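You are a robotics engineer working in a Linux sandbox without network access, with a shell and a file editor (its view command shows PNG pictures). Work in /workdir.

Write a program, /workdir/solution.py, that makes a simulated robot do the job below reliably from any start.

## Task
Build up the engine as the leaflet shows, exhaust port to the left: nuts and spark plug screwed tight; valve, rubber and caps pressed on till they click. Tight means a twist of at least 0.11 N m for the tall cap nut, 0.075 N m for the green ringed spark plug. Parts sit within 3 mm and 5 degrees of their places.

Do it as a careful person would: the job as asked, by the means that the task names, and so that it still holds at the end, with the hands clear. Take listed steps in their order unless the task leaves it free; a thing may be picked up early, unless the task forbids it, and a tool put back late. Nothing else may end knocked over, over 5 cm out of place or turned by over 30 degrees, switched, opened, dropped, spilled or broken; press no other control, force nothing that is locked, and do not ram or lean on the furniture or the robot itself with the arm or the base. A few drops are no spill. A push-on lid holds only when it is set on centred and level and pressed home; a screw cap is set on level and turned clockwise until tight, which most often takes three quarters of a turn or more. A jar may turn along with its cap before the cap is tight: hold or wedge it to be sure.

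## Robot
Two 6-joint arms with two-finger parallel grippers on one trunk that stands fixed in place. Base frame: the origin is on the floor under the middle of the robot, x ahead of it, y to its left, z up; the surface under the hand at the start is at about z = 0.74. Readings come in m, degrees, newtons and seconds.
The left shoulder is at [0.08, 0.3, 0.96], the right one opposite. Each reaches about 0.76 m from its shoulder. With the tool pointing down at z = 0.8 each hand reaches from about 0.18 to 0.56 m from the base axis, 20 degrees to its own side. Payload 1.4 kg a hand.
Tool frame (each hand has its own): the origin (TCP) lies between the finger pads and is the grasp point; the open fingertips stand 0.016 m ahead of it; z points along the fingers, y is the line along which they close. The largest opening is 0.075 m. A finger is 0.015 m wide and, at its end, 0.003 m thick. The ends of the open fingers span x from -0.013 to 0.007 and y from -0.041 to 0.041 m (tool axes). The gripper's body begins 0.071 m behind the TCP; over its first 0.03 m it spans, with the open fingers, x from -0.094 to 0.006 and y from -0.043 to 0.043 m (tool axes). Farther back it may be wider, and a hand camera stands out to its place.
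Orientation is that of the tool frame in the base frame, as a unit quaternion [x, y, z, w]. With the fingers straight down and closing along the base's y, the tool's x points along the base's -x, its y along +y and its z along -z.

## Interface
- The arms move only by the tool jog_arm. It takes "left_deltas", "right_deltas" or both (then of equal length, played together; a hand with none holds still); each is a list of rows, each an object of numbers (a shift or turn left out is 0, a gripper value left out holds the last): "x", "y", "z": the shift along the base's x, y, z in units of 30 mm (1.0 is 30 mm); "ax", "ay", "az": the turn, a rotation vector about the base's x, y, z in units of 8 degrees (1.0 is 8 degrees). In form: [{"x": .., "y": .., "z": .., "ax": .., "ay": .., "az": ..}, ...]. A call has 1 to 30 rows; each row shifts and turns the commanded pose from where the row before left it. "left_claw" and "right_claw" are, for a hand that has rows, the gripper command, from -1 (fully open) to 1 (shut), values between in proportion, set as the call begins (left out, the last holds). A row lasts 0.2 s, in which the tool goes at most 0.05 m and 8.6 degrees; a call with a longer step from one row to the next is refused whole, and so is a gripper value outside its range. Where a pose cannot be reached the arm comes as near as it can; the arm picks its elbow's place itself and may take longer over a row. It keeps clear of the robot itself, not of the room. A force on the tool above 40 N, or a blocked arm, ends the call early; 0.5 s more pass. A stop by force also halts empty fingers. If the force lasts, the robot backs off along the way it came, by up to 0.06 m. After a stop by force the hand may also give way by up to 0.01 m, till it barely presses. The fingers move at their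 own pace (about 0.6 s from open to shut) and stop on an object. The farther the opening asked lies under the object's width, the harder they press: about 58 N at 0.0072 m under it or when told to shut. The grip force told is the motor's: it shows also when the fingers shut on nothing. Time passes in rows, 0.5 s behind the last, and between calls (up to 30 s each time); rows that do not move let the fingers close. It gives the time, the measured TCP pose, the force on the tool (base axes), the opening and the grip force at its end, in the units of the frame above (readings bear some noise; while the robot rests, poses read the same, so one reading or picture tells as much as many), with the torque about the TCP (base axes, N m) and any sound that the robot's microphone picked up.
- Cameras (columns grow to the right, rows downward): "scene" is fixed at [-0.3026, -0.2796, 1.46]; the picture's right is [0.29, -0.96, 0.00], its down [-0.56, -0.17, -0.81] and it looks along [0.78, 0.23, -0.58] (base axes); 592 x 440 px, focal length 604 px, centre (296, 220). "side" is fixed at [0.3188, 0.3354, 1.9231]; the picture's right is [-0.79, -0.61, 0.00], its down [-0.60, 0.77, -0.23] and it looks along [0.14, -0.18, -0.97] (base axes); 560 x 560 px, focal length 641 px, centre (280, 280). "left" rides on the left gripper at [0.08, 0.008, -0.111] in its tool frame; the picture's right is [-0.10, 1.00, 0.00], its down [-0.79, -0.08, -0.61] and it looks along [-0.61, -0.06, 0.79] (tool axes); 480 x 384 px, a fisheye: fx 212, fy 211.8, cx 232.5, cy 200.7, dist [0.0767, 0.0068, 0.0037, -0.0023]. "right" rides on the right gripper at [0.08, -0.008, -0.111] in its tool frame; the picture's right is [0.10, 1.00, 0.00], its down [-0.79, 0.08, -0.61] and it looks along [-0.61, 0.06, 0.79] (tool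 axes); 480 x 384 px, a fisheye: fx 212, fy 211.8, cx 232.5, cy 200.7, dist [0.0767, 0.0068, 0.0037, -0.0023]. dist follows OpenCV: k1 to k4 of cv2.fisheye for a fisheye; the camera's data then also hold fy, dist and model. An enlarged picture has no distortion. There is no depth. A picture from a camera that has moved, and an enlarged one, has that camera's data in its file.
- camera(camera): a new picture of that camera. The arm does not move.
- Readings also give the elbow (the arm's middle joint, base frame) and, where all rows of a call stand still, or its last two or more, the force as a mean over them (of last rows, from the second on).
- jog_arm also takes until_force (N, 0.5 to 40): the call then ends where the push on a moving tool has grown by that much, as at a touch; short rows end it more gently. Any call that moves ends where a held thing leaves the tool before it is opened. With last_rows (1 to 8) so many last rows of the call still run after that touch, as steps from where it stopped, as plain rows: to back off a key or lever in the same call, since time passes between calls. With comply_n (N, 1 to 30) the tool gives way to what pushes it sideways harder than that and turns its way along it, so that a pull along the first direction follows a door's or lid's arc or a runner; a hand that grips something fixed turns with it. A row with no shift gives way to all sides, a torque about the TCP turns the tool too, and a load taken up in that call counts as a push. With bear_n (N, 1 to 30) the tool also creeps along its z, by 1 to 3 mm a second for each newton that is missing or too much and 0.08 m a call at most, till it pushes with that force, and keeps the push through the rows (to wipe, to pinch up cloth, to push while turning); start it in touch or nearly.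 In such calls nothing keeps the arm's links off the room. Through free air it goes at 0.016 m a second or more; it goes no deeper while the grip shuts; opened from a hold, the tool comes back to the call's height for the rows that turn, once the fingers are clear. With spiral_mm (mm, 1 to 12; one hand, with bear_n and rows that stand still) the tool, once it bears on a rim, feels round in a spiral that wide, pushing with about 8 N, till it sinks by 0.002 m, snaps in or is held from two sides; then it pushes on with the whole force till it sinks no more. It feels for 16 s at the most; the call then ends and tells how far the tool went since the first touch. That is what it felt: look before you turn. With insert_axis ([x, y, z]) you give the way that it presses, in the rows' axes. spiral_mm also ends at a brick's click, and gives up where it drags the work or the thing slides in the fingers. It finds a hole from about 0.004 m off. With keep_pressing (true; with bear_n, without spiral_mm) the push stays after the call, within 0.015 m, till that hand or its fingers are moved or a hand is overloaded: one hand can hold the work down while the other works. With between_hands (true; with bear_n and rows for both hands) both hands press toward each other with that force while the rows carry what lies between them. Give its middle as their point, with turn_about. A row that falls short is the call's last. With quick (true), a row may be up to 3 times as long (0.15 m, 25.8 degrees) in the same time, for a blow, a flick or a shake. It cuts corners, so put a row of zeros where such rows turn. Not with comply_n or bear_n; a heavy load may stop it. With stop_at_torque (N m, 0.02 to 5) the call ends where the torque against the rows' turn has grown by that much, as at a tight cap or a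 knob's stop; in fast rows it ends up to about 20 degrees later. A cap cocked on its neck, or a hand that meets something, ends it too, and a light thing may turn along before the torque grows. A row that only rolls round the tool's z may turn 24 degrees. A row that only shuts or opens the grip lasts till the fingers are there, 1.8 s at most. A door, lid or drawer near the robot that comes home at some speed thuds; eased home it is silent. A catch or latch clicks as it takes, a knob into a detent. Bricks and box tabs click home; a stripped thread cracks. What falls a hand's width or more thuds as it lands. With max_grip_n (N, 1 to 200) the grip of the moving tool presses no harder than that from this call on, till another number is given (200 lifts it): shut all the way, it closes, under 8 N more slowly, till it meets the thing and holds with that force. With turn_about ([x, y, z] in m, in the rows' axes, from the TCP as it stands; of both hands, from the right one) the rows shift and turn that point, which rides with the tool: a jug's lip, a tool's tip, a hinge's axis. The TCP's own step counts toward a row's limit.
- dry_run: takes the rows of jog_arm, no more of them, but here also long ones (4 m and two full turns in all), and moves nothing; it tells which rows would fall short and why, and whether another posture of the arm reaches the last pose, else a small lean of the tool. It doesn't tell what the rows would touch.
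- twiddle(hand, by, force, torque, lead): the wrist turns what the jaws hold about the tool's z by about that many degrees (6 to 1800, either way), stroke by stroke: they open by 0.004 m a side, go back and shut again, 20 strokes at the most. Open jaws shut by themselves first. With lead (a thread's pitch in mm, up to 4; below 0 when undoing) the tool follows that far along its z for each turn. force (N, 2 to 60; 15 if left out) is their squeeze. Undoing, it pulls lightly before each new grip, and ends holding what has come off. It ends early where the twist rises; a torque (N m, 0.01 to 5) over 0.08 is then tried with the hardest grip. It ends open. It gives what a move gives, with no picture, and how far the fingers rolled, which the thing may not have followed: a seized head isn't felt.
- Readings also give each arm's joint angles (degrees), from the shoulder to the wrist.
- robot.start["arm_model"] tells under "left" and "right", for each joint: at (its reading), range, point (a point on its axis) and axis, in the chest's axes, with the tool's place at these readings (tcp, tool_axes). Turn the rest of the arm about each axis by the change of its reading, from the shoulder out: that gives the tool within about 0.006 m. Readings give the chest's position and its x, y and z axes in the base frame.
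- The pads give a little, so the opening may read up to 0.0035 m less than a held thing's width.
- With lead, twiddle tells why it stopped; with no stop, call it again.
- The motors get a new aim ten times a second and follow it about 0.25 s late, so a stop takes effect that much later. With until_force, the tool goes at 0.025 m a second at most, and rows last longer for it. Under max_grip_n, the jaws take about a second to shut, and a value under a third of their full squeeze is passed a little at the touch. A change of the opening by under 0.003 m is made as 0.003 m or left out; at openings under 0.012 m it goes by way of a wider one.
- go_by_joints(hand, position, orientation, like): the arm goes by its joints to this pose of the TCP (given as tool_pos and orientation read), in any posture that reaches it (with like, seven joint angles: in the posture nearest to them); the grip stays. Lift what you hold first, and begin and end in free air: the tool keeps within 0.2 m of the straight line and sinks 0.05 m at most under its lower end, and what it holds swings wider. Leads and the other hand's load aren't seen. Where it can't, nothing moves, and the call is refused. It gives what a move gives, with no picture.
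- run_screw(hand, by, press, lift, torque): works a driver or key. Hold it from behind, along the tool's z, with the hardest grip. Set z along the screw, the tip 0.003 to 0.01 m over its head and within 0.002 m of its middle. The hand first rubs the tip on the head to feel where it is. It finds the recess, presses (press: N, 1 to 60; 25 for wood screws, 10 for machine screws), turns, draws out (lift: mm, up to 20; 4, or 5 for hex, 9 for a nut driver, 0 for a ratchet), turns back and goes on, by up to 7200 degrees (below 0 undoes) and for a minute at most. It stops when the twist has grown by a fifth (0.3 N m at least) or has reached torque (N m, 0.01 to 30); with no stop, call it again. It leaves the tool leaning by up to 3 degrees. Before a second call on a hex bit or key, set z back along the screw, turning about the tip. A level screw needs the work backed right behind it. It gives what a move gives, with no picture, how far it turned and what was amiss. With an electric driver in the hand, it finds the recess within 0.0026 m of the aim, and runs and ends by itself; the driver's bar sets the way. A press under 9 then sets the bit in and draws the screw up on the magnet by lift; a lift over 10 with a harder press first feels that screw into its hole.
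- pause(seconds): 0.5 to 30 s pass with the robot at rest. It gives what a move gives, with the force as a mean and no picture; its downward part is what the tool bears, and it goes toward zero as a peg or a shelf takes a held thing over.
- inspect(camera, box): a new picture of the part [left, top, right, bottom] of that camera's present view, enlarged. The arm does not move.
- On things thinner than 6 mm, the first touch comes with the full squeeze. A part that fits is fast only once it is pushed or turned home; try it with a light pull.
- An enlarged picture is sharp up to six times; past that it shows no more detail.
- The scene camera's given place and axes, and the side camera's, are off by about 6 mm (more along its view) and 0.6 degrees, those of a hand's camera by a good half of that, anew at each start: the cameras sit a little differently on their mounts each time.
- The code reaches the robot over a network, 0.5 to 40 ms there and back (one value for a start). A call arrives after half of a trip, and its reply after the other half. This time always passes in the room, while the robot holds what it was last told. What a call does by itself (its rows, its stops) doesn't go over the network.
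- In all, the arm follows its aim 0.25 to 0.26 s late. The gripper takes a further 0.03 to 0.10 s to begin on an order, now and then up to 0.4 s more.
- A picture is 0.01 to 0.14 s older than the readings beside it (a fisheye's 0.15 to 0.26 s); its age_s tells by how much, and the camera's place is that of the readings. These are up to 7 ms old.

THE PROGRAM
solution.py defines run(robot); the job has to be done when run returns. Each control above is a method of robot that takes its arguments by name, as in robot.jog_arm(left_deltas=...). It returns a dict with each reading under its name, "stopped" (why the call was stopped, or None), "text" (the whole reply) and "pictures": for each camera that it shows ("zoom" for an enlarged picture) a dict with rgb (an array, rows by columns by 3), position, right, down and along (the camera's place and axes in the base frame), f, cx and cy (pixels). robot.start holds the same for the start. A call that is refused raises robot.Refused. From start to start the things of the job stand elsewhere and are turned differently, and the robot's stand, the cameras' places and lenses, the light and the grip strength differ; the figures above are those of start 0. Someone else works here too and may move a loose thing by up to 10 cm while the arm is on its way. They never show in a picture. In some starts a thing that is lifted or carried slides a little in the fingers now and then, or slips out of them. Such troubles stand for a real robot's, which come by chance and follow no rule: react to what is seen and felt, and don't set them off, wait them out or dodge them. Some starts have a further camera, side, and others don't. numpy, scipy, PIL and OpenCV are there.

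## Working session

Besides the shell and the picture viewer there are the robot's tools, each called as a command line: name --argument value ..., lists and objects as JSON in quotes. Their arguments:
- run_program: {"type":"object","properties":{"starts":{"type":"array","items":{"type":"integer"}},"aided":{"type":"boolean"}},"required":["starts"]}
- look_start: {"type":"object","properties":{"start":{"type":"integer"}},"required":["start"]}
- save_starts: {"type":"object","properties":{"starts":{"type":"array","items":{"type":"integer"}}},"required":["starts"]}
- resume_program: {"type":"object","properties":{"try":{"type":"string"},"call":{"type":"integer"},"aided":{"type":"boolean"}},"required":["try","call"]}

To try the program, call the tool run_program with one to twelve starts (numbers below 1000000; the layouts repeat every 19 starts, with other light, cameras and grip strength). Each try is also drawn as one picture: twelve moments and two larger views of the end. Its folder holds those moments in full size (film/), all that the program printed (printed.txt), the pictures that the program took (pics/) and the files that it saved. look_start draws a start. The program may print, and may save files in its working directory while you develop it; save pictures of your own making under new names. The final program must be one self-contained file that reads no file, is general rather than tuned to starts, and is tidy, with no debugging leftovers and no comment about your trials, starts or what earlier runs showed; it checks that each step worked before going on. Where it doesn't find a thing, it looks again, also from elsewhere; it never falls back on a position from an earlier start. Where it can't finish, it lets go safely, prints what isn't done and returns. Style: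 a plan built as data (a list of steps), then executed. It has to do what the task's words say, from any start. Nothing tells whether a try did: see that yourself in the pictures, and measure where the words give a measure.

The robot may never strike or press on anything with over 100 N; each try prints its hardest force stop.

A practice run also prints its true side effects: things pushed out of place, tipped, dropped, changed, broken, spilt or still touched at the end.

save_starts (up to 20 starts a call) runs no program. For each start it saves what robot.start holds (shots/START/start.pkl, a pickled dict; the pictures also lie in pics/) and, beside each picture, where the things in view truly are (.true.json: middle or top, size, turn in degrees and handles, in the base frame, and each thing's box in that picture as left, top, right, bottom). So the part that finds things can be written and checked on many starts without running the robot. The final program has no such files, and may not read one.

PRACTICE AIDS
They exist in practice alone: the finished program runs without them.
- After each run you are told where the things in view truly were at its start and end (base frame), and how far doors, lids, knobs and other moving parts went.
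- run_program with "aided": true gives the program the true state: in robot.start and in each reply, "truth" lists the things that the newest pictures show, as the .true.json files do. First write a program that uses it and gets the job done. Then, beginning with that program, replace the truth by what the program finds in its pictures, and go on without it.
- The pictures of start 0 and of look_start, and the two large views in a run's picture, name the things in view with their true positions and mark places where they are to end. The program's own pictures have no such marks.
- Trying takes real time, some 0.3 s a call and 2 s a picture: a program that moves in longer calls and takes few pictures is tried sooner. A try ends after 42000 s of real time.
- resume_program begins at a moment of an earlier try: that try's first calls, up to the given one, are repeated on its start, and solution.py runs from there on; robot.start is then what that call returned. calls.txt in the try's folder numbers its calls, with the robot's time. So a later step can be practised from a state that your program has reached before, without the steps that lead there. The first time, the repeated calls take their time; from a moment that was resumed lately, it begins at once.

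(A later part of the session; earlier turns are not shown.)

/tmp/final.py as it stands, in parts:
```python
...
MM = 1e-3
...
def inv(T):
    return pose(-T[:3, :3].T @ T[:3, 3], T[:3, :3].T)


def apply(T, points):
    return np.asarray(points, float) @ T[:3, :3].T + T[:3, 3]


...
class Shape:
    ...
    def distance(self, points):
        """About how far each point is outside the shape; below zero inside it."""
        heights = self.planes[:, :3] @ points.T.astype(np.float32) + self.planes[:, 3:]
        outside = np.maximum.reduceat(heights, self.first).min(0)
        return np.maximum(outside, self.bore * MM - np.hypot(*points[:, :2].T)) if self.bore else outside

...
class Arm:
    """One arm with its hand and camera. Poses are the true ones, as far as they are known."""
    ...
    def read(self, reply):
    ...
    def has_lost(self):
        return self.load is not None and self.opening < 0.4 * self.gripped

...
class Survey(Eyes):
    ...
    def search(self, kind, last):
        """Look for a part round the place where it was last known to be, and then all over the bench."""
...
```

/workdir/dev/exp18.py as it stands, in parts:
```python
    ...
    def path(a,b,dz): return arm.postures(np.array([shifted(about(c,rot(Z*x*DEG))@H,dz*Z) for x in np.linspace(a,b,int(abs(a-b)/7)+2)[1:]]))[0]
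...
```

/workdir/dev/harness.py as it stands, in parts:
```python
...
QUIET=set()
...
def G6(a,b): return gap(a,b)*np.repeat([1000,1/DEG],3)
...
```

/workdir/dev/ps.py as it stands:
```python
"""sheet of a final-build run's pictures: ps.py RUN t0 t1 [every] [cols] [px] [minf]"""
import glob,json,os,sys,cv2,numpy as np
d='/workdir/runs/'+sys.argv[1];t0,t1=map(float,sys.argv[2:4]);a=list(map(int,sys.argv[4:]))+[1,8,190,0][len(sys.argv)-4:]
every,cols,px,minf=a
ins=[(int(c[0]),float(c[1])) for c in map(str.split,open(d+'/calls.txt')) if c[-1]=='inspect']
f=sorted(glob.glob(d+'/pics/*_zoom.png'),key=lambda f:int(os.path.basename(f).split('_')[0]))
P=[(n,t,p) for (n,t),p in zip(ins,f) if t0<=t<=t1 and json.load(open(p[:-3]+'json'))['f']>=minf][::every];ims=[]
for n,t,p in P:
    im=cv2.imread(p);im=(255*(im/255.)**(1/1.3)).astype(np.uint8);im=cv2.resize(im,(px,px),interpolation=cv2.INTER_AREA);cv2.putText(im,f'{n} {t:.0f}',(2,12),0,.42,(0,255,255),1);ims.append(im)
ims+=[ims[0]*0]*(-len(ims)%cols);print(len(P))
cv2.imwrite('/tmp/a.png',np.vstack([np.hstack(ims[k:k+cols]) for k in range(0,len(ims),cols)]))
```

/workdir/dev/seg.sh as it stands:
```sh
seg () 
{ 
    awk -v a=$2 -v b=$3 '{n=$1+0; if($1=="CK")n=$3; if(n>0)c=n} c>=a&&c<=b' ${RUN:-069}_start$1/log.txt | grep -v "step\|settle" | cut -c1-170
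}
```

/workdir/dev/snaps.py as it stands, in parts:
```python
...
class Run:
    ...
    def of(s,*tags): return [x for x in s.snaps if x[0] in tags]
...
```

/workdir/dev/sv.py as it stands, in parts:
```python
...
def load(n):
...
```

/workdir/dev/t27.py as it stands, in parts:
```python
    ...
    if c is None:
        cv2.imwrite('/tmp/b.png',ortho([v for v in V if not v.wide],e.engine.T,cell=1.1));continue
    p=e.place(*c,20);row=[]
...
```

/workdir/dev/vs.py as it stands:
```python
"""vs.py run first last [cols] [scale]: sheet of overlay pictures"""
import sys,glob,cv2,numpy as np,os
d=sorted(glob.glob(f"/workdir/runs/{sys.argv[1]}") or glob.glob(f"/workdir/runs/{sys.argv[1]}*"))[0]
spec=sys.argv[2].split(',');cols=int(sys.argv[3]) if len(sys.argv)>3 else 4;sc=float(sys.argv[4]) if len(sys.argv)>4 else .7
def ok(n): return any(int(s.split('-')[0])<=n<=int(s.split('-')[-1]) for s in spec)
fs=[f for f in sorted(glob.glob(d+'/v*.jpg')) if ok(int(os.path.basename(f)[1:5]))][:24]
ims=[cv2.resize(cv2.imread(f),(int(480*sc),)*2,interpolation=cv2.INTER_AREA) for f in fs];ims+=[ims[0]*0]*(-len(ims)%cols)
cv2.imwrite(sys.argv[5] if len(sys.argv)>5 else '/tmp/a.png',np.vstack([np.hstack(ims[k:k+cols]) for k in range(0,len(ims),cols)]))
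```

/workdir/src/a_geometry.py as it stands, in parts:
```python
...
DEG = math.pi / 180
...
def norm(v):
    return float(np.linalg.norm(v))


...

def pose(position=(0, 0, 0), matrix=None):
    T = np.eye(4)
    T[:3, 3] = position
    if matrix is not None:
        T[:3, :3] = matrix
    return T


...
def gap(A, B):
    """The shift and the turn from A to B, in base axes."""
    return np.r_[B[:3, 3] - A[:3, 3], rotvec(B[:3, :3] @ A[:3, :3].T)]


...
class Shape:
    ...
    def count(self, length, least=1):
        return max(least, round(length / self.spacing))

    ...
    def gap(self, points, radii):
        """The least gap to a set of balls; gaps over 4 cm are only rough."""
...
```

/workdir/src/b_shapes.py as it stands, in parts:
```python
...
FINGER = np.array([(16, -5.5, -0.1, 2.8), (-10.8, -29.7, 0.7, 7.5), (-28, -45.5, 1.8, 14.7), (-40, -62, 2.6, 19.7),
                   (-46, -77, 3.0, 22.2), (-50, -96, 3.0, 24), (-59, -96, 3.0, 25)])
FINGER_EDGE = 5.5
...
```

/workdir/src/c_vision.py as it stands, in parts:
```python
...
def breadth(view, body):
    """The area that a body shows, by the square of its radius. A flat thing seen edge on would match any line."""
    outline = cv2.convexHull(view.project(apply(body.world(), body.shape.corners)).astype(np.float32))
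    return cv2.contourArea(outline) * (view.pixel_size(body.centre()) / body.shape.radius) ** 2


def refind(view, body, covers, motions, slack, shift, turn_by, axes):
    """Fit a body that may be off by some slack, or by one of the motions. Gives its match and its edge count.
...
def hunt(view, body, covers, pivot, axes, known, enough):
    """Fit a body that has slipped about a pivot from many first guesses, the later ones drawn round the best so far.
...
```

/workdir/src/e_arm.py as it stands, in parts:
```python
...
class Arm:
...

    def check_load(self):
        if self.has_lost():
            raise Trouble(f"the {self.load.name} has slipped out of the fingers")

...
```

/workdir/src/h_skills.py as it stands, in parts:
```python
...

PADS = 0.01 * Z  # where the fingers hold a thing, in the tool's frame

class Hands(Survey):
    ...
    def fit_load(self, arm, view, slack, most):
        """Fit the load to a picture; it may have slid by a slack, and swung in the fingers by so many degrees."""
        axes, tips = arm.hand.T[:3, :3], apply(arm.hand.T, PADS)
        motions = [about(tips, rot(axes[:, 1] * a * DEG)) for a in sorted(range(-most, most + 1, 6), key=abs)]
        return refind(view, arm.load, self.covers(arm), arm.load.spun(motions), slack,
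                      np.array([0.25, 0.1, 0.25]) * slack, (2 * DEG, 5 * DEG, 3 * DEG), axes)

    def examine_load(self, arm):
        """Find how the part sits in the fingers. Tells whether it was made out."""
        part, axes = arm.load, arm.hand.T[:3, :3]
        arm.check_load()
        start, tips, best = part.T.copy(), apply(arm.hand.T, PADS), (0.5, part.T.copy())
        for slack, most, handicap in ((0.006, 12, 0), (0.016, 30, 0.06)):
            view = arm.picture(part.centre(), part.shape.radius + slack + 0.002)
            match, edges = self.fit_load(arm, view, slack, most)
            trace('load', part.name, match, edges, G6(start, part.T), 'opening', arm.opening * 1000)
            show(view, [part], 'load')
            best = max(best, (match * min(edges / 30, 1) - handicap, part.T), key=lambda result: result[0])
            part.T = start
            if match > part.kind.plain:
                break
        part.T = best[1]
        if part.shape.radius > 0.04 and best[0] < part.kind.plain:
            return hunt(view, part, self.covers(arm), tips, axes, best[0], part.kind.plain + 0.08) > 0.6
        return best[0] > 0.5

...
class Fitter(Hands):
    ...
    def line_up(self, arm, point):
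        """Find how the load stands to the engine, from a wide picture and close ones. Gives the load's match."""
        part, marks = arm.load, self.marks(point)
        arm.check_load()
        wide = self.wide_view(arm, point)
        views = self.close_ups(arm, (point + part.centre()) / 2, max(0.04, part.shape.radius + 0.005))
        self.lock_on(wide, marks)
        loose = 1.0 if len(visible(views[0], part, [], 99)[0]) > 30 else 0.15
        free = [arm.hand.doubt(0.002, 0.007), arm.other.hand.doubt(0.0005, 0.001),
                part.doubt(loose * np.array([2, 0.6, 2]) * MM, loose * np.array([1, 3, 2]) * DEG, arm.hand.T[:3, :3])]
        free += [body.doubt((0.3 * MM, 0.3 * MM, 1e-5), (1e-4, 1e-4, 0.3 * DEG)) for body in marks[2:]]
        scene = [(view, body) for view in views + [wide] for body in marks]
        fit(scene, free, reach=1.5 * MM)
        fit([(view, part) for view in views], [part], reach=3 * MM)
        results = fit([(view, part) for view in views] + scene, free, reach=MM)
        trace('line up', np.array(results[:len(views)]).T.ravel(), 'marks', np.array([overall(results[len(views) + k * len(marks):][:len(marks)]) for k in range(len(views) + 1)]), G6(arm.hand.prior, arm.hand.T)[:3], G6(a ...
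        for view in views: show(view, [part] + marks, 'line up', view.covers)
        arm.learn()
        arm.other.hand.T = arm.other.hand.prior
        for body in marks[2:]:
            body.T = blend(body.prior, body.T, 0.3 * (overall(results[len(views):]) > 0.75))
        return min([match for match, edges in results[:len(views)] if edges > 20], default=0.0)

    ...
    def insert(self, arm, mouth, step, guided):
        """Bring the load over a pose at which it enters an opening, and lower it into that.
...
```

View /tmp/a.png

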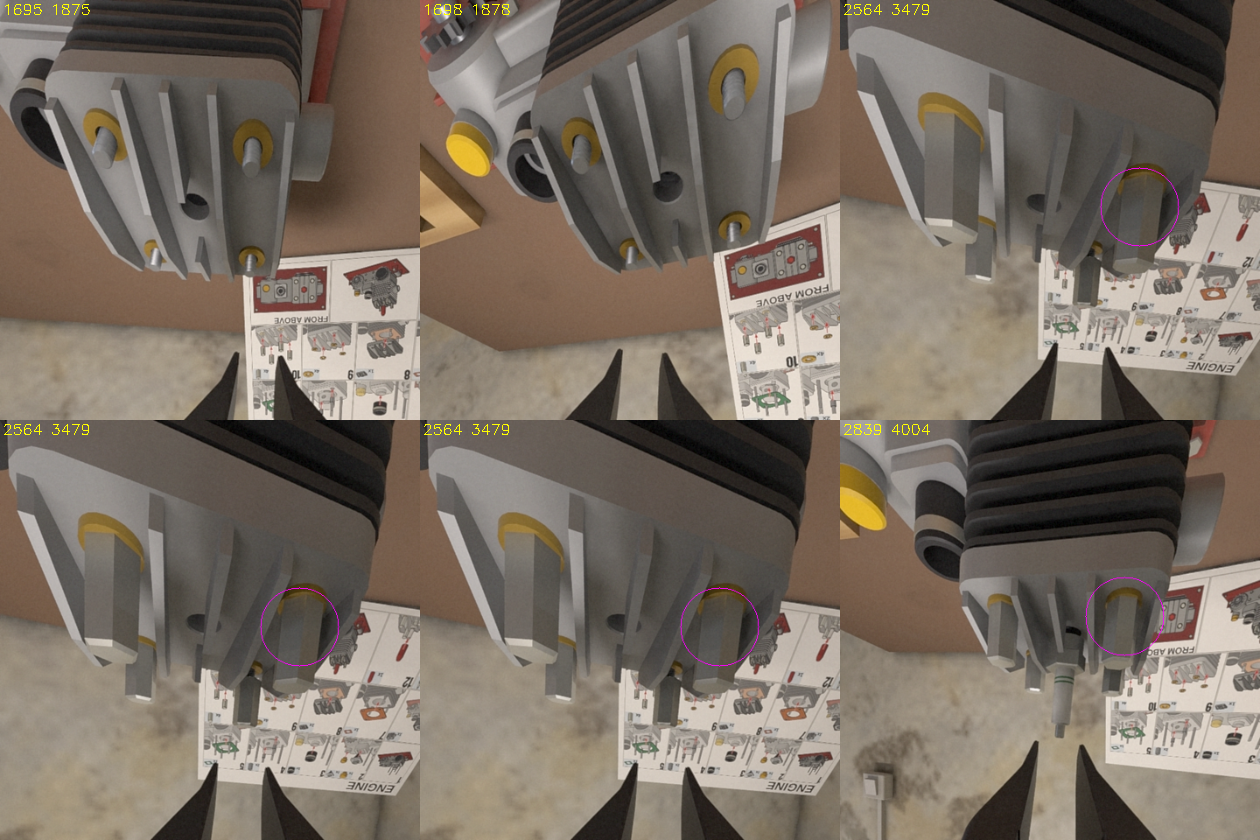

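```bash
cd /workdir/runs; python3 - <<'E'
import glob,json,os,cv2,numpy as np,pickle
eng={123:(.49,-.09,-90),127:(.44,-.04,-90),130:(.44,-.04,-90),132:(.49,.01,-90),133:(.495,-.057,-135),135:(.54,-.14,-90),138:(.53,-.092,-135),143:(.49,.01,-90),153:(.39,-.09,-90),155:(.495,-.057,-135),158:(.495,-.128,-135),160:(.49,-.09,-90)}
ims=[]
for s,(x,y,a) in eng.items():
    d=f'087_start{s}';u=np.array([np.cos(np.radians(a)),np.sin(np.radians(a)),0]);v=np.array([-u[1],u[0],0])
    W=np.array([x,y,0.74])+0.115*u-0.006*v+[0,0,0.1]
    f=sorted(glob.glob(d+'/pics/*_zoom.json'),key=lambda f:int(os.path.basename(f).split('_')[0]))
    best=None
    for p in f[::-1][:260]:
        j=json.load(open(p));w=W-j['position'];z=w@j['along']
        if z<.05: continue
        px=j['cx']+j['f']*(w@j['right'])/z;py=j['cy']+j['f']*(w@j['down'])/z;r=j['f']*0.06/z
        if 70<px<410 and 70<py<410 and r>45 and -w@u>-0.03: best=(p,px,py,r);break
    if best is None: print(s,'none');ims.append(np.zeros((260,260,3),np.uint8));continue
    p,px,py,r=best;im=cv2.imread(p[:-4]+'png');k=130/(1.25*r)
    im=cv2.warpAffine(im,np.array([[k,0,130-k*px],[0,k,130-k*py]]),(260,260));im=(255*(im/255.)**(1/1.3)).astype(np.uint8)
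    cv2.putText(im,f'{s} {os.path.basename(p)[:4]}/{os.path.basename(f[-1])[:4]}',(2,14),0,.5,(0,255,255),1);ims.append(im)
cv2.imwrite('/tmp/a.png',np.vstack([np.hstack(ims[k:k+4]) for k in (0,4,8)]))
P=pickle.load(open('/tmp/p160.pkl','rb'));d={n:p for n,t,p in P}
for n,(px,py) in ((1631,(252,240)),(981,(230,427))):
    j=json.load(open('087_start160/'+d[n][:-3]+'json'));im=cv2.imread('087_start160/'+d[n]);print(im.shape)
    w=np.array(j['along'])+np.array(j['right'])*(px-j['cx'])/j['f']+np.array(j['down'])*(py-j['cy'])/j['f'];print(n,j['position']+w*(0.741-j['position'][2])/w[2])
E
grep -n "^BENCH" ../src/*.py
```

```text
130 none
158 none
(480, 480, 3)
1631 [ 0.43396402 -0.63071633  0.741     ]
(480, 480, 3)
981 [ 0.42651177 -0.62284352  0.741     ]
../src/f_start.py:69:BENCH = (-0.57, -0.247), (0.55, 0.44)
```

View /tmp/a.png

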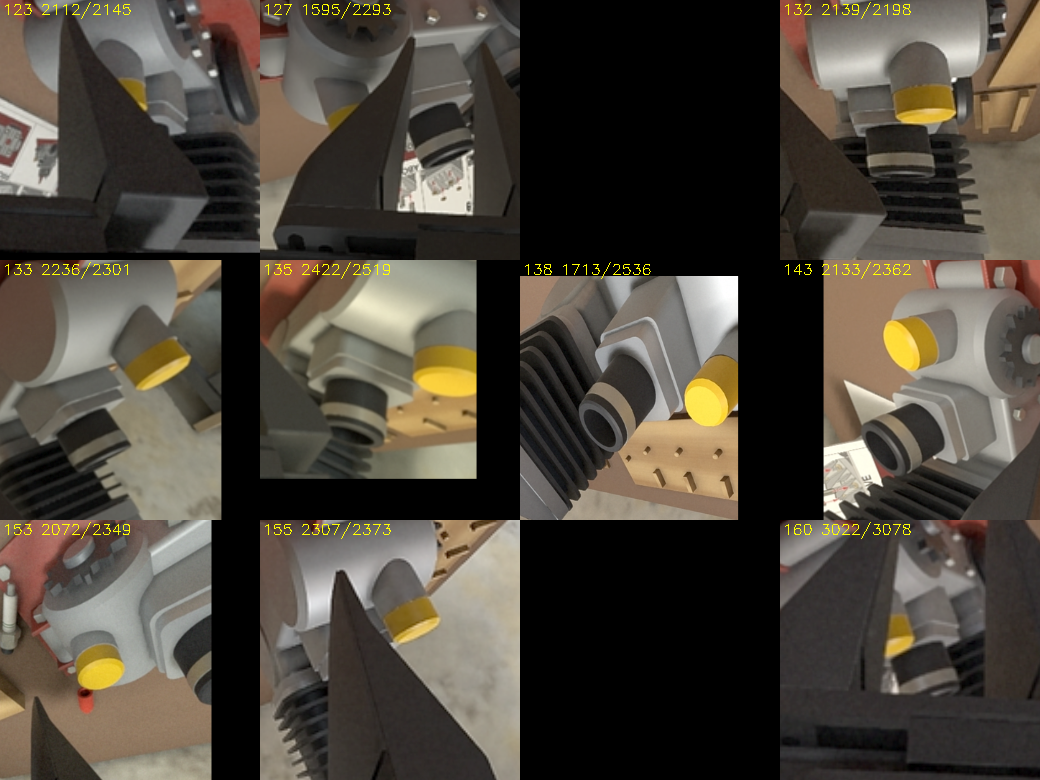

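```bash
cd /workdir/runs; python3 - <<'E'
import glob,json,os,cv2,numpy as np
ims=[]
for s in (123,127,130,132,133,135,138,143,153,155,158,160):
    im=cv2.imread(sorted(glob.glob(f'087_start{s}/film/*.png'))[-1]);h=cv2.cvtColor(im,cv2.COLOR_BGR2HSV).astype(int)
    red=((h[...,0]<6)|(h[...,0]>172))&(h[...,1]>135)&(h[...,2]>70)
    m=cv2.dilate(red.astype(np.uint8),np.ones((25,25),np.uint8));n,l,st,c=cv2.connectedComponentsWithStats(m)
    k=max(range(1,n),key=lambda k:red[l==k].sum()-3*np.hypot(*(c[k]-np.array(im.shape[1::-1])/2)));px,py=c[k];z=260/170
    o=cv2.warpAffine(im,np.array([[z,0,130-z*px],[0,z,130-z*py]]),(260,260),flags=cv2.INTER_CUBIC);cv2.putText(o,str(s),(2,14),0,.5,(0,255,255),1);ims.append(o)
cv2.imwrite('/tmp/b.png',np.vstack([np.hstack(ims[k:k+4]) for k in (0,4,8)]))
E
python3 /workdir/dev/ps.py 087_start160 990 1052 2 9 150 0
```

```text
34
```

View /tmp/b.png

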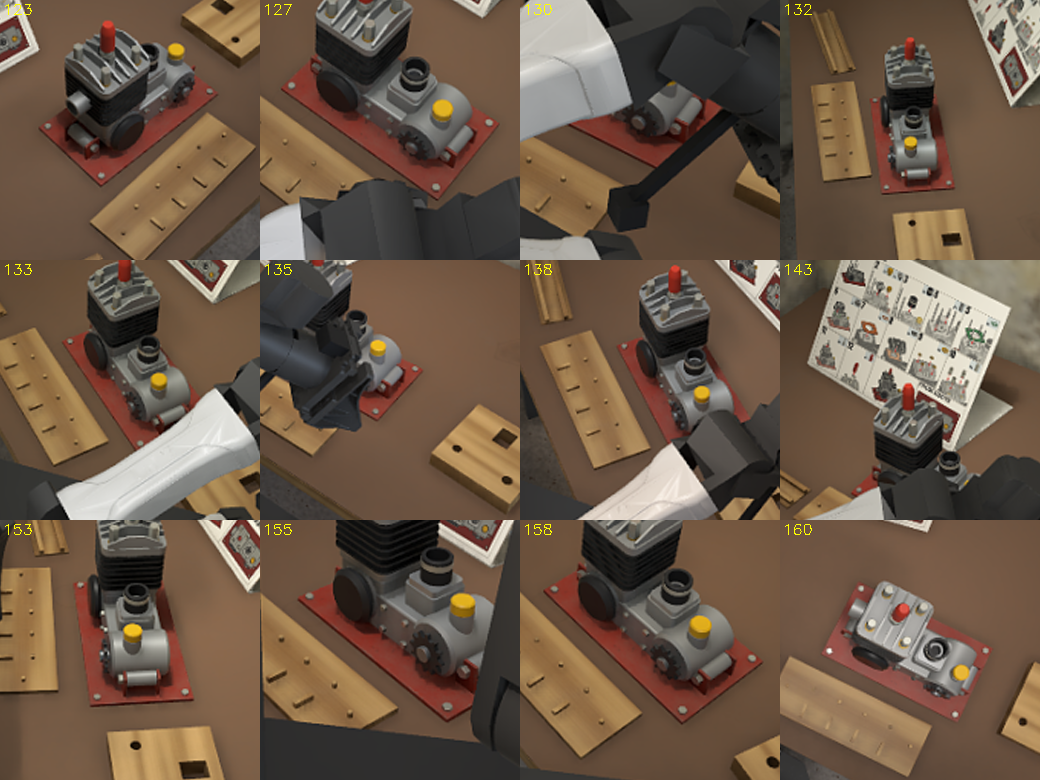

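View /tmp/a.png

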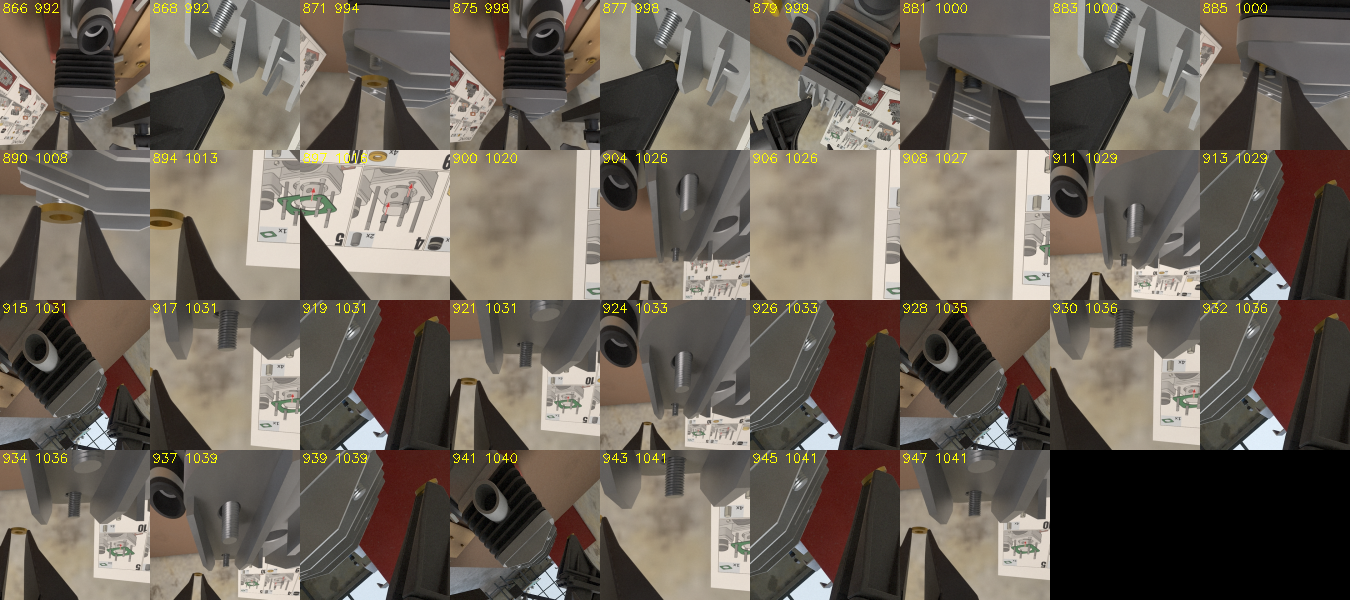

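```bash
cd /workdir
sed -n 296,312p src/h_skills.py >/dev/null; grep -n "def triangulate" -A20 src/h_skills.py | cut -c1-140; grep -n "^FINGER" -A3 src/b_shapes.py | cut -c1-160; cat > /tmp/h1.py <<'E'
exec(open('/workdir/dev/snaps.py').read())
import collections
out=collections.defaultdict(list)
for name in sys.argv[1:]:
    R=Run('086_start'+name)
    for x in R.of('examine_load','triangulate','put_down')+R.of('line_up')[::2]:
        e,a,k=R.load(x)
        for arm in e.arms:
            if arm.load is None or arm.has_lost(): continue
            pads=np.array([(x_,s*arm.opening*500,z) for s in (1,-1) for z,e_ in FINGER[:,:2] for x_ in (e_,FINGER_EDGE)])
            zs=np.linspace(-10,16,14);pads=np.array([(x_,s*arm.opening*500,z) for s in (1,-1) for z in zs for x_ in np.linspace(np.interp(z,FINGER[::-1,0],FINGER[::-1,1]) if FINGER[0,0]>FINGER[-1,0] else np.interp(z,FINGER[:,0],FINGER[:,1]),FINGER_EDGE,5)])*MM
            g=arm.load.shape.distance(apply(inv(arm.load.T),pads)).reshape(2,-1).min(1)*1000
            out[arm.load.name].append((round(float(g.max()),1),name,x[1],x[0][:4]))
for k,v in out.items():
    v.sort();print(k,len(v),'median',v[len(v)//2][0],'p95',v[int(len(v)*.95)][0],v[-3:])
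E
cd dev; (timeout 550 python3 /tmp/h1.py 125 126 128 129 131 134 > /tmp/h1a.txt 2>&1 & timeout 550 python3 /tmp/h1.py 136 137 139 140 141 142 > /tmp/h1b.txt 2>&1; wait); cat /tmp/h1a.txt /tmp/h1b.txt
```

```text
320:    def triangulate(self, arm):
321-        """Find with both cameras how the load sits, from many first guesses of its tilt and its distance."""
322-        part, start, axes, results = arm.load, arm.load.world(), arm.hand.T[:3, :3], []
323-        own, other = self.close_ups(arm, part.centre(), part.shape.radius + 0.012)
324-        sight = unit(part.centre() - own.eye())
325-        tilts = range(-32, 33, 8) if part.shape.radius < 0.025 else (0,)
326-        motions = [shifted(about(part.centre(), rot(axes[:, 1] * tilt * DEG)), far * MM * sight)
327-                   for tilt in tilts for far in np.arange(-9, 10, 1.5)]
328-        for motion in [np.eye(4)] + [motion for _, motion, _ in guesses(other, part, [], motions, 2, 2, keep=5)]:
329-            part.place(motion @ start)
330-            part.doubt((0.002, 0.0006, 0.002), (2 * DEG, 5 * DEG, 3 * DEG), axes)
331-            fit([(own, part), (other, part)], [part], reach=1.5 * MM)
332-            matches = fit([(own, part), (other, part)], [part], reach=MM)
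333-            match = np.mean([share if edges > 20 else 0.5 for share, edges in matches])
334-            results.append((match - 0.015 * bool(results), part.world()))
335-        match, T = max(results, key=lambda result: result[0])
336-        part.place(T if match > 0.6 else start)
337-        trace('triangulate', np.array([m for m, _ in results]), G6(start, part.world()))
338-        for view in (own, other): show(view, [part], 'triangulate')
339-
340-    def make_out(self, arm, point):
212:FINGER = np.array([(16, -5.5, -0.1, 2.8), (-10.8, -29.7, 0.7, 7.5), (-28, -45.5, 1.8, 14.7), (-40, -62, 2.6, 19.7),
213-                   (-46, -77, 3.0, 22.2), (-50, -96, 3.0, 24), (-59, -96, 3.0, 25)])
214:FINGER_EDGE = 5.5
215-
216-
217-def finger_shape(side):
--
256:FINGER_BALLS = finger_balls()
257-PALM_BALLS = np.array([(x, y, -74, 14) for x in (-84, -64, -44, -24, -4) for y in (-32, -11, 11, 32)]
258-                      + [(-43.5, 0, z, 32) for z in (-100, -125, -150, -175)] + [(-80, 0, -95, 18)]
259-                      + [(x, 0, -124, 10) for x in (0, 18, 36, 54, 70)] + [(88, 0, -121, 21)]) * MM
260:FINGERS, PALM, CAMERA = {side: finger_shape(side) for side in (1, -1)}, palm_shape(), camera_shape()
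261-
262-
oil cap 45 median -0.5 p95 -0.2 [(-0.2, '129', 132, 'exam'), (-0.2, '129', 136, 'line'), (-0.2, '129', 144, 'line')]
valve 45 median -0.5 p95 -0.2 [(-0.2, '131', 281, 'tria'), (-0.2, '131', 284, 'line'), (-0.0, '134', 200, 'exam')]
rubber 39 median -0.7 p95 -0.5 [(-0.6, '131', 344, 'line'), (-0.5, '126', 281, 'exam'), (-0.5, '126', 305, 'line')]
dowel 72 median -0.4 p95 -0.2 [(-0.2, '129', 435, 'tria'), (-0.2, '131', 390, 'exam'), (-0.1, '129', 426, 'exam')]
base gasket 46 median -0.4 p95 -0.2 [(-0.2, '125', 452, 'tria'), (-0.2, '125', 467, 'line'), (-0.0, '131', 506, 'exam')]
barrel 78 median -0.2 p95 0.1 [(0.1, '125', 666, 'line'), (0.1, '128', 584, 'put_'), (0.1, '128', 586, 'exam')]
head gasket 49 median -0.3 p95 0.0 [(0.0, '134', 698, 'line'), (0.1, '126', 621, 'line'), (0.2, '125', 707, 'exam')]
head 45 median 0.7 p95 0.9 [(0.9, '129', 854, 'line'), (1.1, '129', 800, 'exam'), (1.5, '129', 840, 'exam')]
washer 175 median -0.4 p95 0.1 [(3.7, '131', 1106, 'tria'), (12.6, '134', 1093, 'exam'), (13.4, '134', 1091, 'exam')]
nut 239 median -0.2 p95 0.0 [(0.2, '125', 1365, 'exam'), (0.2, '128', 1816, 'exam'), (0.6, '134', 1806, 'exam')]
plug 55 median -0.4 p95 -0.2 [(-0.2, '129', 2109, 'line'), (-0.2, '134', 2092, 'exam'), (-0.2, '134', 2101, 'exam')]
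plug cap 44 median -0.4 p95 -0.1 [(-0.1, '134', 2248, 'line'), (-0.1, '134', 2256, 'line'), (-0.1, '134', 2264, 'line')]
oil cap 50 median -0.5 p95 0.8 [(0.8, '139', 151, 'exam'), (0.8, '139', 153, 'put_'), (0.8, '139', 155, 'exam')]
valve 45 median -0.3 p95 -0.2 [(-0.2, '141', 240, 'exam'), (-0.1, '136', 185, 'exam'), (-0.1, '137', 219, 'exam')]
rubber 35 median -0.7 p95 -0.4 [(-0.4, '140', 313, 'exam'), (-0.4, '140', 316, 'exam'), (-0.4, '141', 314, 'exam')]
dowel 73 median -0.5 p95 -0.3 [(-0.3, '140', 385, 'exam'), (-0.2, '139', 525, 'exam'), (-0.2, '139', 526, 'tria')]
base gasket 46 median -0.4 p95 -0.2 [(-0.2, '137', 487, 'line'), (-0.2, '141', 488, 'exam'), (-0.1, '142', 489, 'line')]
barrel 92 median -0.1 p95 0.1 [(0.1, '137', 561, 'exam'), (0.1, '142', 671, 'line'), (0.2, '137', 605, 'line')]
head gasket 43 median -0.4 p95 -0.2 [(-0.2, '141', 672, 'put_'), (-0.1, '136', 696, 'exam'), (0.1, '141', 671, 'exam')]
head 50 median 0.7 p95 0.8 [(0.8, '142', 793, 'tria'), (0.8, '142', 804, 'line'), (0.8, '142', 812, 'line')]
washer 144 median -0.5 p95 -0.3 [(-0.2, '137', 963, 'line'), (-0.2, '141', 959, 'exam'), (-0.2, '142', 910, 'line')]
nut 221 median -0.2 p95 -0.0 [(0.9, '141', 2052, 'exam'), (1.1, '141', 2056, 'exam'), (1.2, '141', 2054, 'put_')]
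plug 44 median -0.5 p95 -0.3 [(-0.3, '140', 2083, 'line'), (-0.3, '140', 2091, 'line'), (-0.3, '142', 2050, 'line')]
plug cap 36 median -0.4 p95 -0.4 [(-0.4, '142', 2197, 'line'), (-0.4, '142', 2205, 'line'), (-0.3, '141', 2542, 'exam')]
```

```bash
cd /workdir/runs; . ../dev/seg.sh; RUN=086 seg 134 1068 1110 | cut -c1-135 | grep -v "lock\|level"; echo ====; RUN=086 seg 131 1095 1116 | cut -c1-135| grep -v "lock\|level"; cd ../dev; python3 vs.py 086_start134 1078-1096 6 0.45
```

```text
1072 look at washer (array([-0.11, -0.93, -0.  , -0.1 , -0.08, -0.02]), 1.15)
1072 plan washer 9.77 [('left', 'hold 42 lean 50', 'skew 15', 30, ([-0.03, 0.03, 0.18], 1.0))]
1078 examine washer 0.97 [  0.66   0.08  -0.12   0.01   0.03 -12.02]
1080 examine washer 0.97 [-1.11  0.25  1.17 -0.13 -0.04 13.62]
1082 examine washer 0.92 [ 0.07 -0.08 -0.08  0.06  0.08  6.  ]
1086 grip 13.60 of 16.00 33.90 [ 0.29 -1.67 -0.49 -0.81  0.27 -0.05]
1088 load washer 0.57 125 [-1.99 -1.74 -1.7  -1.41  9.75  3.83] opening 13.60
1089 load washer 0.78 157 [ 13.01 -14.58  -4.88  -0.57  14.76   1.59] opening 13.60
1092 load washer 0.74 134 [ 3.58  4.16  4.17 -0.38  1.4   1.68] opening 13.60
1094 load washer 0.17 109 [-2.87  5.98  1.47  0.21  4.93 -0.96] opening 13.60
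1095 load washer 0.79 151 [-13.5   12.09  -3.5   -1.15  -4.65   5.74] opening 13.60
1097 load washer 0.94 101 [ -1.47  -1.55   0.44  -0.42 -10.1    1.29] opening 13.60
1099 watched True
1102 load washer 0.96 99 [-0.52 -0.06  0.86 -0.02 -0.09  0.05] opening 13.60
1104 triangulate [0.73 0.96 0.96 0.96 0.96 0.96] [ 3.81 -0.55  0.02 -0.21 -0.01  0.04]
1108 line up [ 0.98  0.97 95.   73.  ] marks [0.64 0.83 0.89] [ 0.1   0.09 -0.05] [-0.27 -0.47 -0.03] part [ 0.08 -0.09 -0.06 -0.07 -0.
1108 off [-0.42 -0.2 ] height 10.99 [-1.16 -0.44 -0.01]
====
1098 line up [ 0.99  0.98 91.   44.  ] marks [0.7  0.88 0.89] [ 0.02  0.16 -0.02] [-0.11  0.45  0.2 ] part [ 0.05 -0.01 -0.05  0.02 -0.
1098 off [-0.46  0.2 ] height 9.21 [-0.89 -1.58  0.01]
1099   sink 13.71 short -1.29
1102 line up [ 0.99  0.99 18.    8.  ] marks [0.69 0.88 0.9 ] [ 0.14  0.27 -0.15] [0.06 0.42 0.26] part [ 0.11  0.06 -0.23  0.   -0.06 
1105 load washer 0.63 32 [ 0.13  4.83 -3.35  0.11 16.1  -0.13] opening 13.80
1106 load washer 0.79 20 [ 0.07  4.94 -3.08 -0.08 17.46  0.18] opening 13.80
1108 triangulate [0.65 0.64] [-0.55 -0.74 -0.44 -4.46  1.25  1.52]
1111 line up [ 0.74  0.59 20.    5.  ] marks [0.71 0.87 0.9 ] [ 0.11  0.19 -0.17] [0.04 0.58 0.4 ] part [-0.02  0.    0.02  0.   -0.02 
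1116 load washer 0.63 145 [ 2.03 -3.36  2.74 -0.4  -4.37  1.72] opening 13.80
```

View /tmp/a.png

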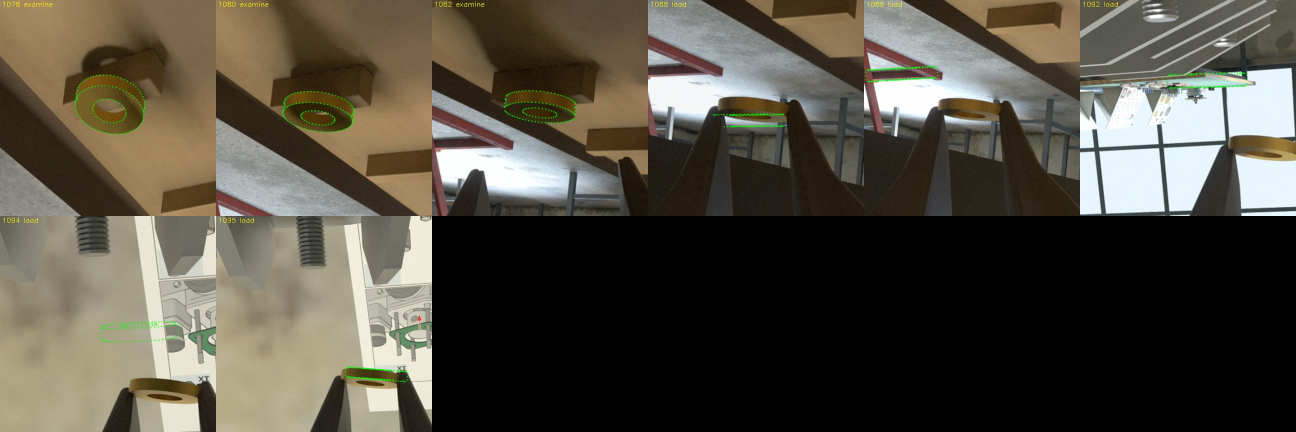

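```bash
cd /workdir; grep -n "^def guesses" src/*.py; sed -n '/^def guesses/,$p' src/c_vision.py
```

```text
src/c_vision.py:256:def guesses(view, body, covers, motions, reach, shrink, keep=1, most=160):
def guesses(view, body, covers, motions, reach, shrink, keep=1, most=160):
    """Try world motions of a body, each with every small shift in the picture.

    Gives the best ones: the score, the motion, and the turn about the eye that makes the shift."""
    found, T = [], body.world()
    _, points, along = visible(view, body, covers, most, border=-reach * shrink // 2)
    if len(points) < 8:
        return [(0.0, np.eye(4), np.eye(4))]
    for motion in motions:
        world = apply(motion @ T, points)
        pixels, normals, _ = view.normals(world, along @ (motion @ T)[:3, :3].T)
        score, shift = best_shift(edge_scores(view, pixels, normals, shrink, reach), shrink)
        middle = pixels.mean(0)
        found.append((score, motion, about(view.eye(), swing(view.ray(middle), view.ray(middle + shift)))))
    return sorted(found, key=lambda item: -item[0])[:keep]


def breadth(view, body):
    """The area that a body shows, by the square of its radius. A flat thing seen edge on would match any line."""
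    outline = cv2.convexHull(view.project(apply(body.world(), body.shape.corners)).astype(np.float32))
    return cv2.contourArea(outline) * (view.pixel_size(body.centre()) / body.shape.radius) ** 2


def refind(view, body, covers, motions, slack, shift, turn_by, axes):
    """Fit a body that may be off by some slack, or by one of the motions. Gives its match and its edge count.

    Shift and turn_by are the doubts along the axes."""
    start, centre, results = body.T.copy(), body.centre(), []
    pixels = slack / view.pixel_size(centre)
    shrink = max(2, round(pixels / 20))
    for _, motion, glance in guesses(view, body, covers, motions, max(round(pixels / shrink), 2), shrink, keep=2):
        ray, way = unit(apply(glance @ motion, centre) - view.eye()), centre - view.eye()
        far = np.sum((way @ axes) * (ray @ axes) / np.square(shift)) / np.sum(np.square(ray @ axes / shift))
        body.T = start
        move_frame(body, shifted(motion, view.eye() + far * ray - apply(motion, centre)))
        fit([(view, body)], [body.doubt(shift, turn_by, axes)], covers, reach=2 * MM + body.shape.radius / 20)
        match, edges = fit([(view, body)], [body], covers, MM)[0]
        results.append((match * min(breadth(view, body) / 0.3, 1), edges, body.T.copy()))
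    match, edges, body.T = max(results, key=lambda result: result[0])
    return match, edges


def hunt(view, body, covers, pivot, axes, known, enough):
    """Fit a body that has slipped about a pivot from many first guesses, the later ones drawn round the best so far.

    Gives its match; that of its present pose is known."""
    chance, start, best = np.random.default_rng(0), body.T.copy(), (known, body.T.copy())
    for count in range(240):
        body.T = (start if count < 100 or count % 3 == 0 else best[1]).copy()
        shift, turn_by = chance.normal(0, [[5 * MM, 1.5 * MM, 5 * MM], [5 * DEG, 10 * DEG, 4 * DEG]]) @ axes.T
        move_frame(body, shifted(about(pivot, rot(turn_by)), shift))
        match = refind(view, body, covers, [np.eye(4)], 0.008, np.array([4, 2, 4]) * MM, 4 * DEG, axes)[0]
        best = max(best, (match - 0.5 * norm(gap(start, body.T)[3:]) ** 2, body.T), key=lambda result: result[0])
        if best[0] > enough:
            break
    body.T = best[1]
    trace('hunt', count, best[0], G6(start, body.T))
    return best[0]


def move_frame(frame, motion):
    """Move a frame by a motion given in base axes."""
    frame.T = frame.T @ inv(frame.world()) @ motion @ frame.world()
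```

```bash
cd /workdir; cat > /tmp/e2.py <<'E'
import sys;sys.path.insert(0,'/workdir/dev');from sub import *
sub('src/b_shapes.py','''FINGER_EDGE = 5.5
''','''FINGER_EDGE = 5.5
PAD = np.array([(x, 0, z) for z in range(-26, 17, 2)
                for x in np.linspace(np.interp(-z, -FINGER[:, 0], FINGER[:, 1]), FINGER_EDGE, 12)]) * MM
''')
sub('src/e_arm.py','''    def check_load(self):''','''    def grips(self):
        """Whether the load, as it is thought to sit, touches both fingers."""
        pads = [apply(inv(self.load.T), PAD + side * self.opening / 2 * Y) for side in (1, -1)]
        return all(self.load.shape.distance(pad).min() < 2.5 * MM for pad in pads)

    def check_load(self):''')
sub('src/c_vision.py','''def refind(view, body, covers, motions, slack, shift, turn_by, axes):
    """Fit a body that may be off by some slack, or by one of the motions. Gives its match and its edge count.

    Shift and turn_by are the doubts along the axes."""''','''def refind(view, body, covers, motions, slack, shift, turn_by, axes, possible=lambda: True):
    """Fit a body that may be off by some slack, or by one of the motions. Gives its match and its edge count.

    Shift and turn_by are the doubts along the axes. A fit counts only if the body can be there."""''')
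sub('src/c_vision.py','''        results.append((match * min(breadth(view, body) / 0.3, 1), edges, body.T.copy()))
    match, edges, body.T = max(results, key=lambda result: result[0])''','''        if possible():
            results.append((match * min(breadth(view, body) / 0.3, 1), edges, body.T.copy()))
    match, edges, body.T = max(results, key=lambda result: result[0], default=(0.0, 0, start))''')
sub('src/c_vision.py','''def hunt(view, body, covers, pivot, axes, known, enough):''','''def hunt(view, body, covers, pivot, axes, possible, known, enough):''')
sub('src/c_vision.py','''np.array([4, 2, 4]) * MM, 4 * DEG, axes)[0]''','''np.array([4, 2, 4]) * MM, 4 * DEG, axes, possible)[0]''')
sub('src/h_skills.py','''(2 * DEG, 5 * DEG, 3 * DEG), axes)

    def examine_load''','''(2 * DEG, 5 * DEG, 3 * DEG), axes, arm.grips)

    def examine_load''')
sub('src/h_skills.py','''tips, axes, best[0], part.kind.plain + 0.08)''','''tips, axes, arm.grips, best[0], part.kind.plain + 0.08)''')
sub('src/h_skills.py','''            match = np.mean([share if edges > 20 else 0.5 for share, edges in matches])
''','''            match = np.mean([share if edges > 20 else 0.5 for share, edges in matches]) * arm.grips()
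''')
sub('src/h_skills.py','''        return min([match for match, edges in results[:len(views)] if edges > 20], default=0.0)''','''        if not arm.grips():
            part.T = part.prior
            return 0.0
        return min([match for match, edges in results[:len(views)] if edges > 20], default=0.0)''')
sub('src/h_skills.py','''PADS = 0.01 * Z  # where the fingers hold a thing, in the tool's frame''','''TIPS = 0.01 * Z  # where the fingers hold a thing, in the tool's frame''')
E
python3 /tmp/e2.py; sed -i 's/apply(arm.hand.T, PADS)/apply(arm.hand.T, TIPS)/' src/h_skills.py; grep -n "TIPS\|\bPAD\b\|hunt(" src/*.py | cut -c1-150; sed -n '/def doubt/,/return self/p' src/c_vision.py src/a_geometry.py | head -20
cat > /tmp/h2.py <<'E'
exec(open('/workdir/dev/snaps.py').read())
QUIET.update(['load','hunt','triangulate','lock','line up'])
import re,time
for name in sys.argv[1:]:
    R=Run('086_start'+name);S=R.snaps;n=0;t0=time.time()
    for i,x in enumerate(S):
        if x[0] not in('examine_load','triangulate') and not (x[0]=='line_up' and i%4==0): continue
        res=[]
        for on in (True,False):
            e,a,k=R.load(x);arm=a[0];seen=[]
            real=arm.grips
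            def g():
                r=real();seen.append(r);return r or not on
            arm.grips=g;T0=arm.load.T.copy()
            try: r=getattr(e,x[0])(*a,**k)
            except (StopIteration,Trouble) as t: r='stop'
            res.append((r if not isinstance(r,float) else round(r,2),arm.load.T.copy()))
            if all(seen): break
        n+=1
        if len(res)>1 and (res[0][0]!=res[1][0] or norm(gap(res[0][1],res[1][1])[:3])>.0003): print(name,x[1],x[0],arm.load.name,'new',res[0][0],G6(T0,res[0][1])[:3],'old',res[1][0],G6(T0,res[1][1])[:3],flush=True)
    print(name,n,'replayed',round(time.time()-t0),flush=True)
E
cd dev; (timeout 570 python3 /tmp/h2.py 134 125 126 128 129 137 > /tmp/h2a.txt 2>&1 & timeout 570 python3 /tmp/h2.py 131 136 139 140 141 142 > /tmp/h2b.txt 2>&1; wait); cat /tmp/h2a.txt /tmp/h2b.txt | cut -c1-150
```

```text
src/b_shapes.py:215:PAD = np.array([(x, 0, z) for z in range(-26, 17, 2)
src/c_vision.py:299:def hunt(view, body, covers, pivot, axes, possible, known, enough):
src/e_arm.py:489:        pads = [apply(inv(self.load.T), PAD + side * self.opening / 2 * Y) for side in (1, -1)]
src/h_skills.py:5:TIPS = 0.01 * Z  # where the fingers hold a thing, in the tool's frame
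src/h_skills.py:29:        axes, tips = arm.hand.T[:3, :3], apply(arm.hand.T, TIPS)
src/h_skills.py:38:        start, tips, best = part.T.copy(), apply(arm.hand.T, TIPS), (0.5, part.T.copy())
src/h_skills.py:50:            return hunt(view, part, self.covers(arm), tips, axes, arm.grips, best[0], part.kind.plain + 0.08) > 0.6
    def doubt(self, shift, turn_by, axes=None):
        """Take the pose as known to these standard deviations, along its own axes or the given ones."""
        sigma = np.r_[np.broadcast_to(shift, 3), np.broadcast_to(turn_by, 3)]
        R = np.eye(3) if axes is None else axes.T @ self.world()[:3, :3]
        both = np.kron(np.eye(2), R)
        self.prior, self.info = self.T.copy(), both.T @ np.diag(sigma ** -2.0) @ both
        return self
134 1087 examine_load washer new True [-1.99 -1.74 -1.7 ] old True [ 13.01 -14.58  -4.88]
134 1091 examine_load washer new stop [0. 0. 0.] old True [3.58 4.16 4.17]
134 116 replayed 88
125 110 replayed 76
126 146 replayed 220
128 113 replayed 111
131 1104 examine_load washer new True [-1.72  1.88 -1.82] old True [ 0.13  4.83 -3.35]
131 1106 triangulate washer new None [ 0. -0.  0.] old None [ 0.98 -0.14 -0.28]
131 119 replayed 94
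136 112 replayed 94
139 106 replayed 75
140 113 replayed 90
141 156 replayed 176
```

```bash
cd /workdir; diff -r bak/src_087 src | grep -c '^[<>]'; cmp solution.py bak/solution_087.py && echo "solution.py = 087 build"; cat /tmp/h2a.txt /tmp/h2b.txt | cut -c1-150; pgrep -af h2.py; awk 'length>120 && !/trace|show\(/' src/*.py
```

```text
35
solution.py = 087 build
134 1087 examine_load washer new True [-1.99 -1.74 -1.7 ] old True [ 13.01 -14.58  -4.88]
134 1091 examine_load washer new stop [0. 0. 0.] old True [3.58 4.16 4.17]
134 116 replayed 88
125 110 replayed 76
126 146 replayed 220
128 113 replayed 111
131 1104 examine_load washer new True [-1.72  1.88 -1.82] old True [ 0.13  4.83 -3.35]
131 1106 triangulate washer new None [ 0. -0.  0.] old None [ 0.98 -0.14 -0.28]
131 119 replayed 94
136 112 replayed 94
139 106 replayed 75
140 113 replayed 90
141 156 replayed 176
```

```bash
cd /workdir
grep -n "BENCH\b" src/*.py | cut -c1-160; sed -n 66,70p src/f_start.py | cut -c1-150; cd runs; python3 - <<'E'
import glob,json,os,cv2,numpy as np,pickle
ims=[]
for f in sorted(glob.glob('087_start130/film/*.png'))[-4:-1]: ims.append(cv2.resize(cv2.imread(f),(440,327),interpolation=cv2.INTER_AREA))
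P=pickle.load(open('/tmp/p160.pkl','rb'));d={n:p for n,t,p in P};row=[]
for n in (1608,1611,1614):
    j=json.load(open('087_start160/'+d[n][:-3]+'json'));im=cv2.imread('087_start160/'+d[n])
    for x,col in ((0.55,(0,255,0)),(0.60,(255,0,255))):
        for y in np.arange(-0.25,0.3,0.01):
            w=np.array([0.49+y,-0.09-x,0.74])-j['position'];z=w@j['along']
            if z>.03: cv2.circle(im,(int(j['cx']+j['f']*(w@j['right'])/z),int(j['cy']+j['f']*(w@j['down'])/z)),2,col,-1)
    row.append(cv2.resize(im,(440,440)))
cv2.imwrite('/tmp/a.png',np.vstack([np.hstack(ims),np.hstack(row)]))
E
```

```text
src/f_start.py:69:BENCH = (-0.57, -0.247), (0.55, 0.44)
src/f_start.py:98:        self.room.walls = np.array([np.r_[right, -right @ apply(engine.T, (*BENCH[0], 0))],
src/f_start.py:99:                                    np.r_[-back, back @ apply(engine.T, (*BENCH[1], 0))]])
src/g_parts.py:394:    inside = (local > np.add(BENCH[0], 0.025)) & (local < np.subtract(BENCH[1], 0.025))
src/g_parts.py:407:    grid = np.array(list(itertools.product(*(np.arange(a + 0.04, b - 0.04, 0.012) for a, b in zip(*BENCH)))))
src/g_parts.py:409:    free = np.min([points @ wall[:3] + wall[3] for wall in room.walls] + [grid[:, 1] - BENCH[0][1] - 0.01], axis=0)
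src/gr_finder.py:44:        self.paint(self.masks["bench"], apply(room.engine.T, level(list(itertools.product(*zip(*BENCH))), 0)))
    return match > 0.55


BENCH = (-0.57, -0.247), (0.55, 0.44)
```

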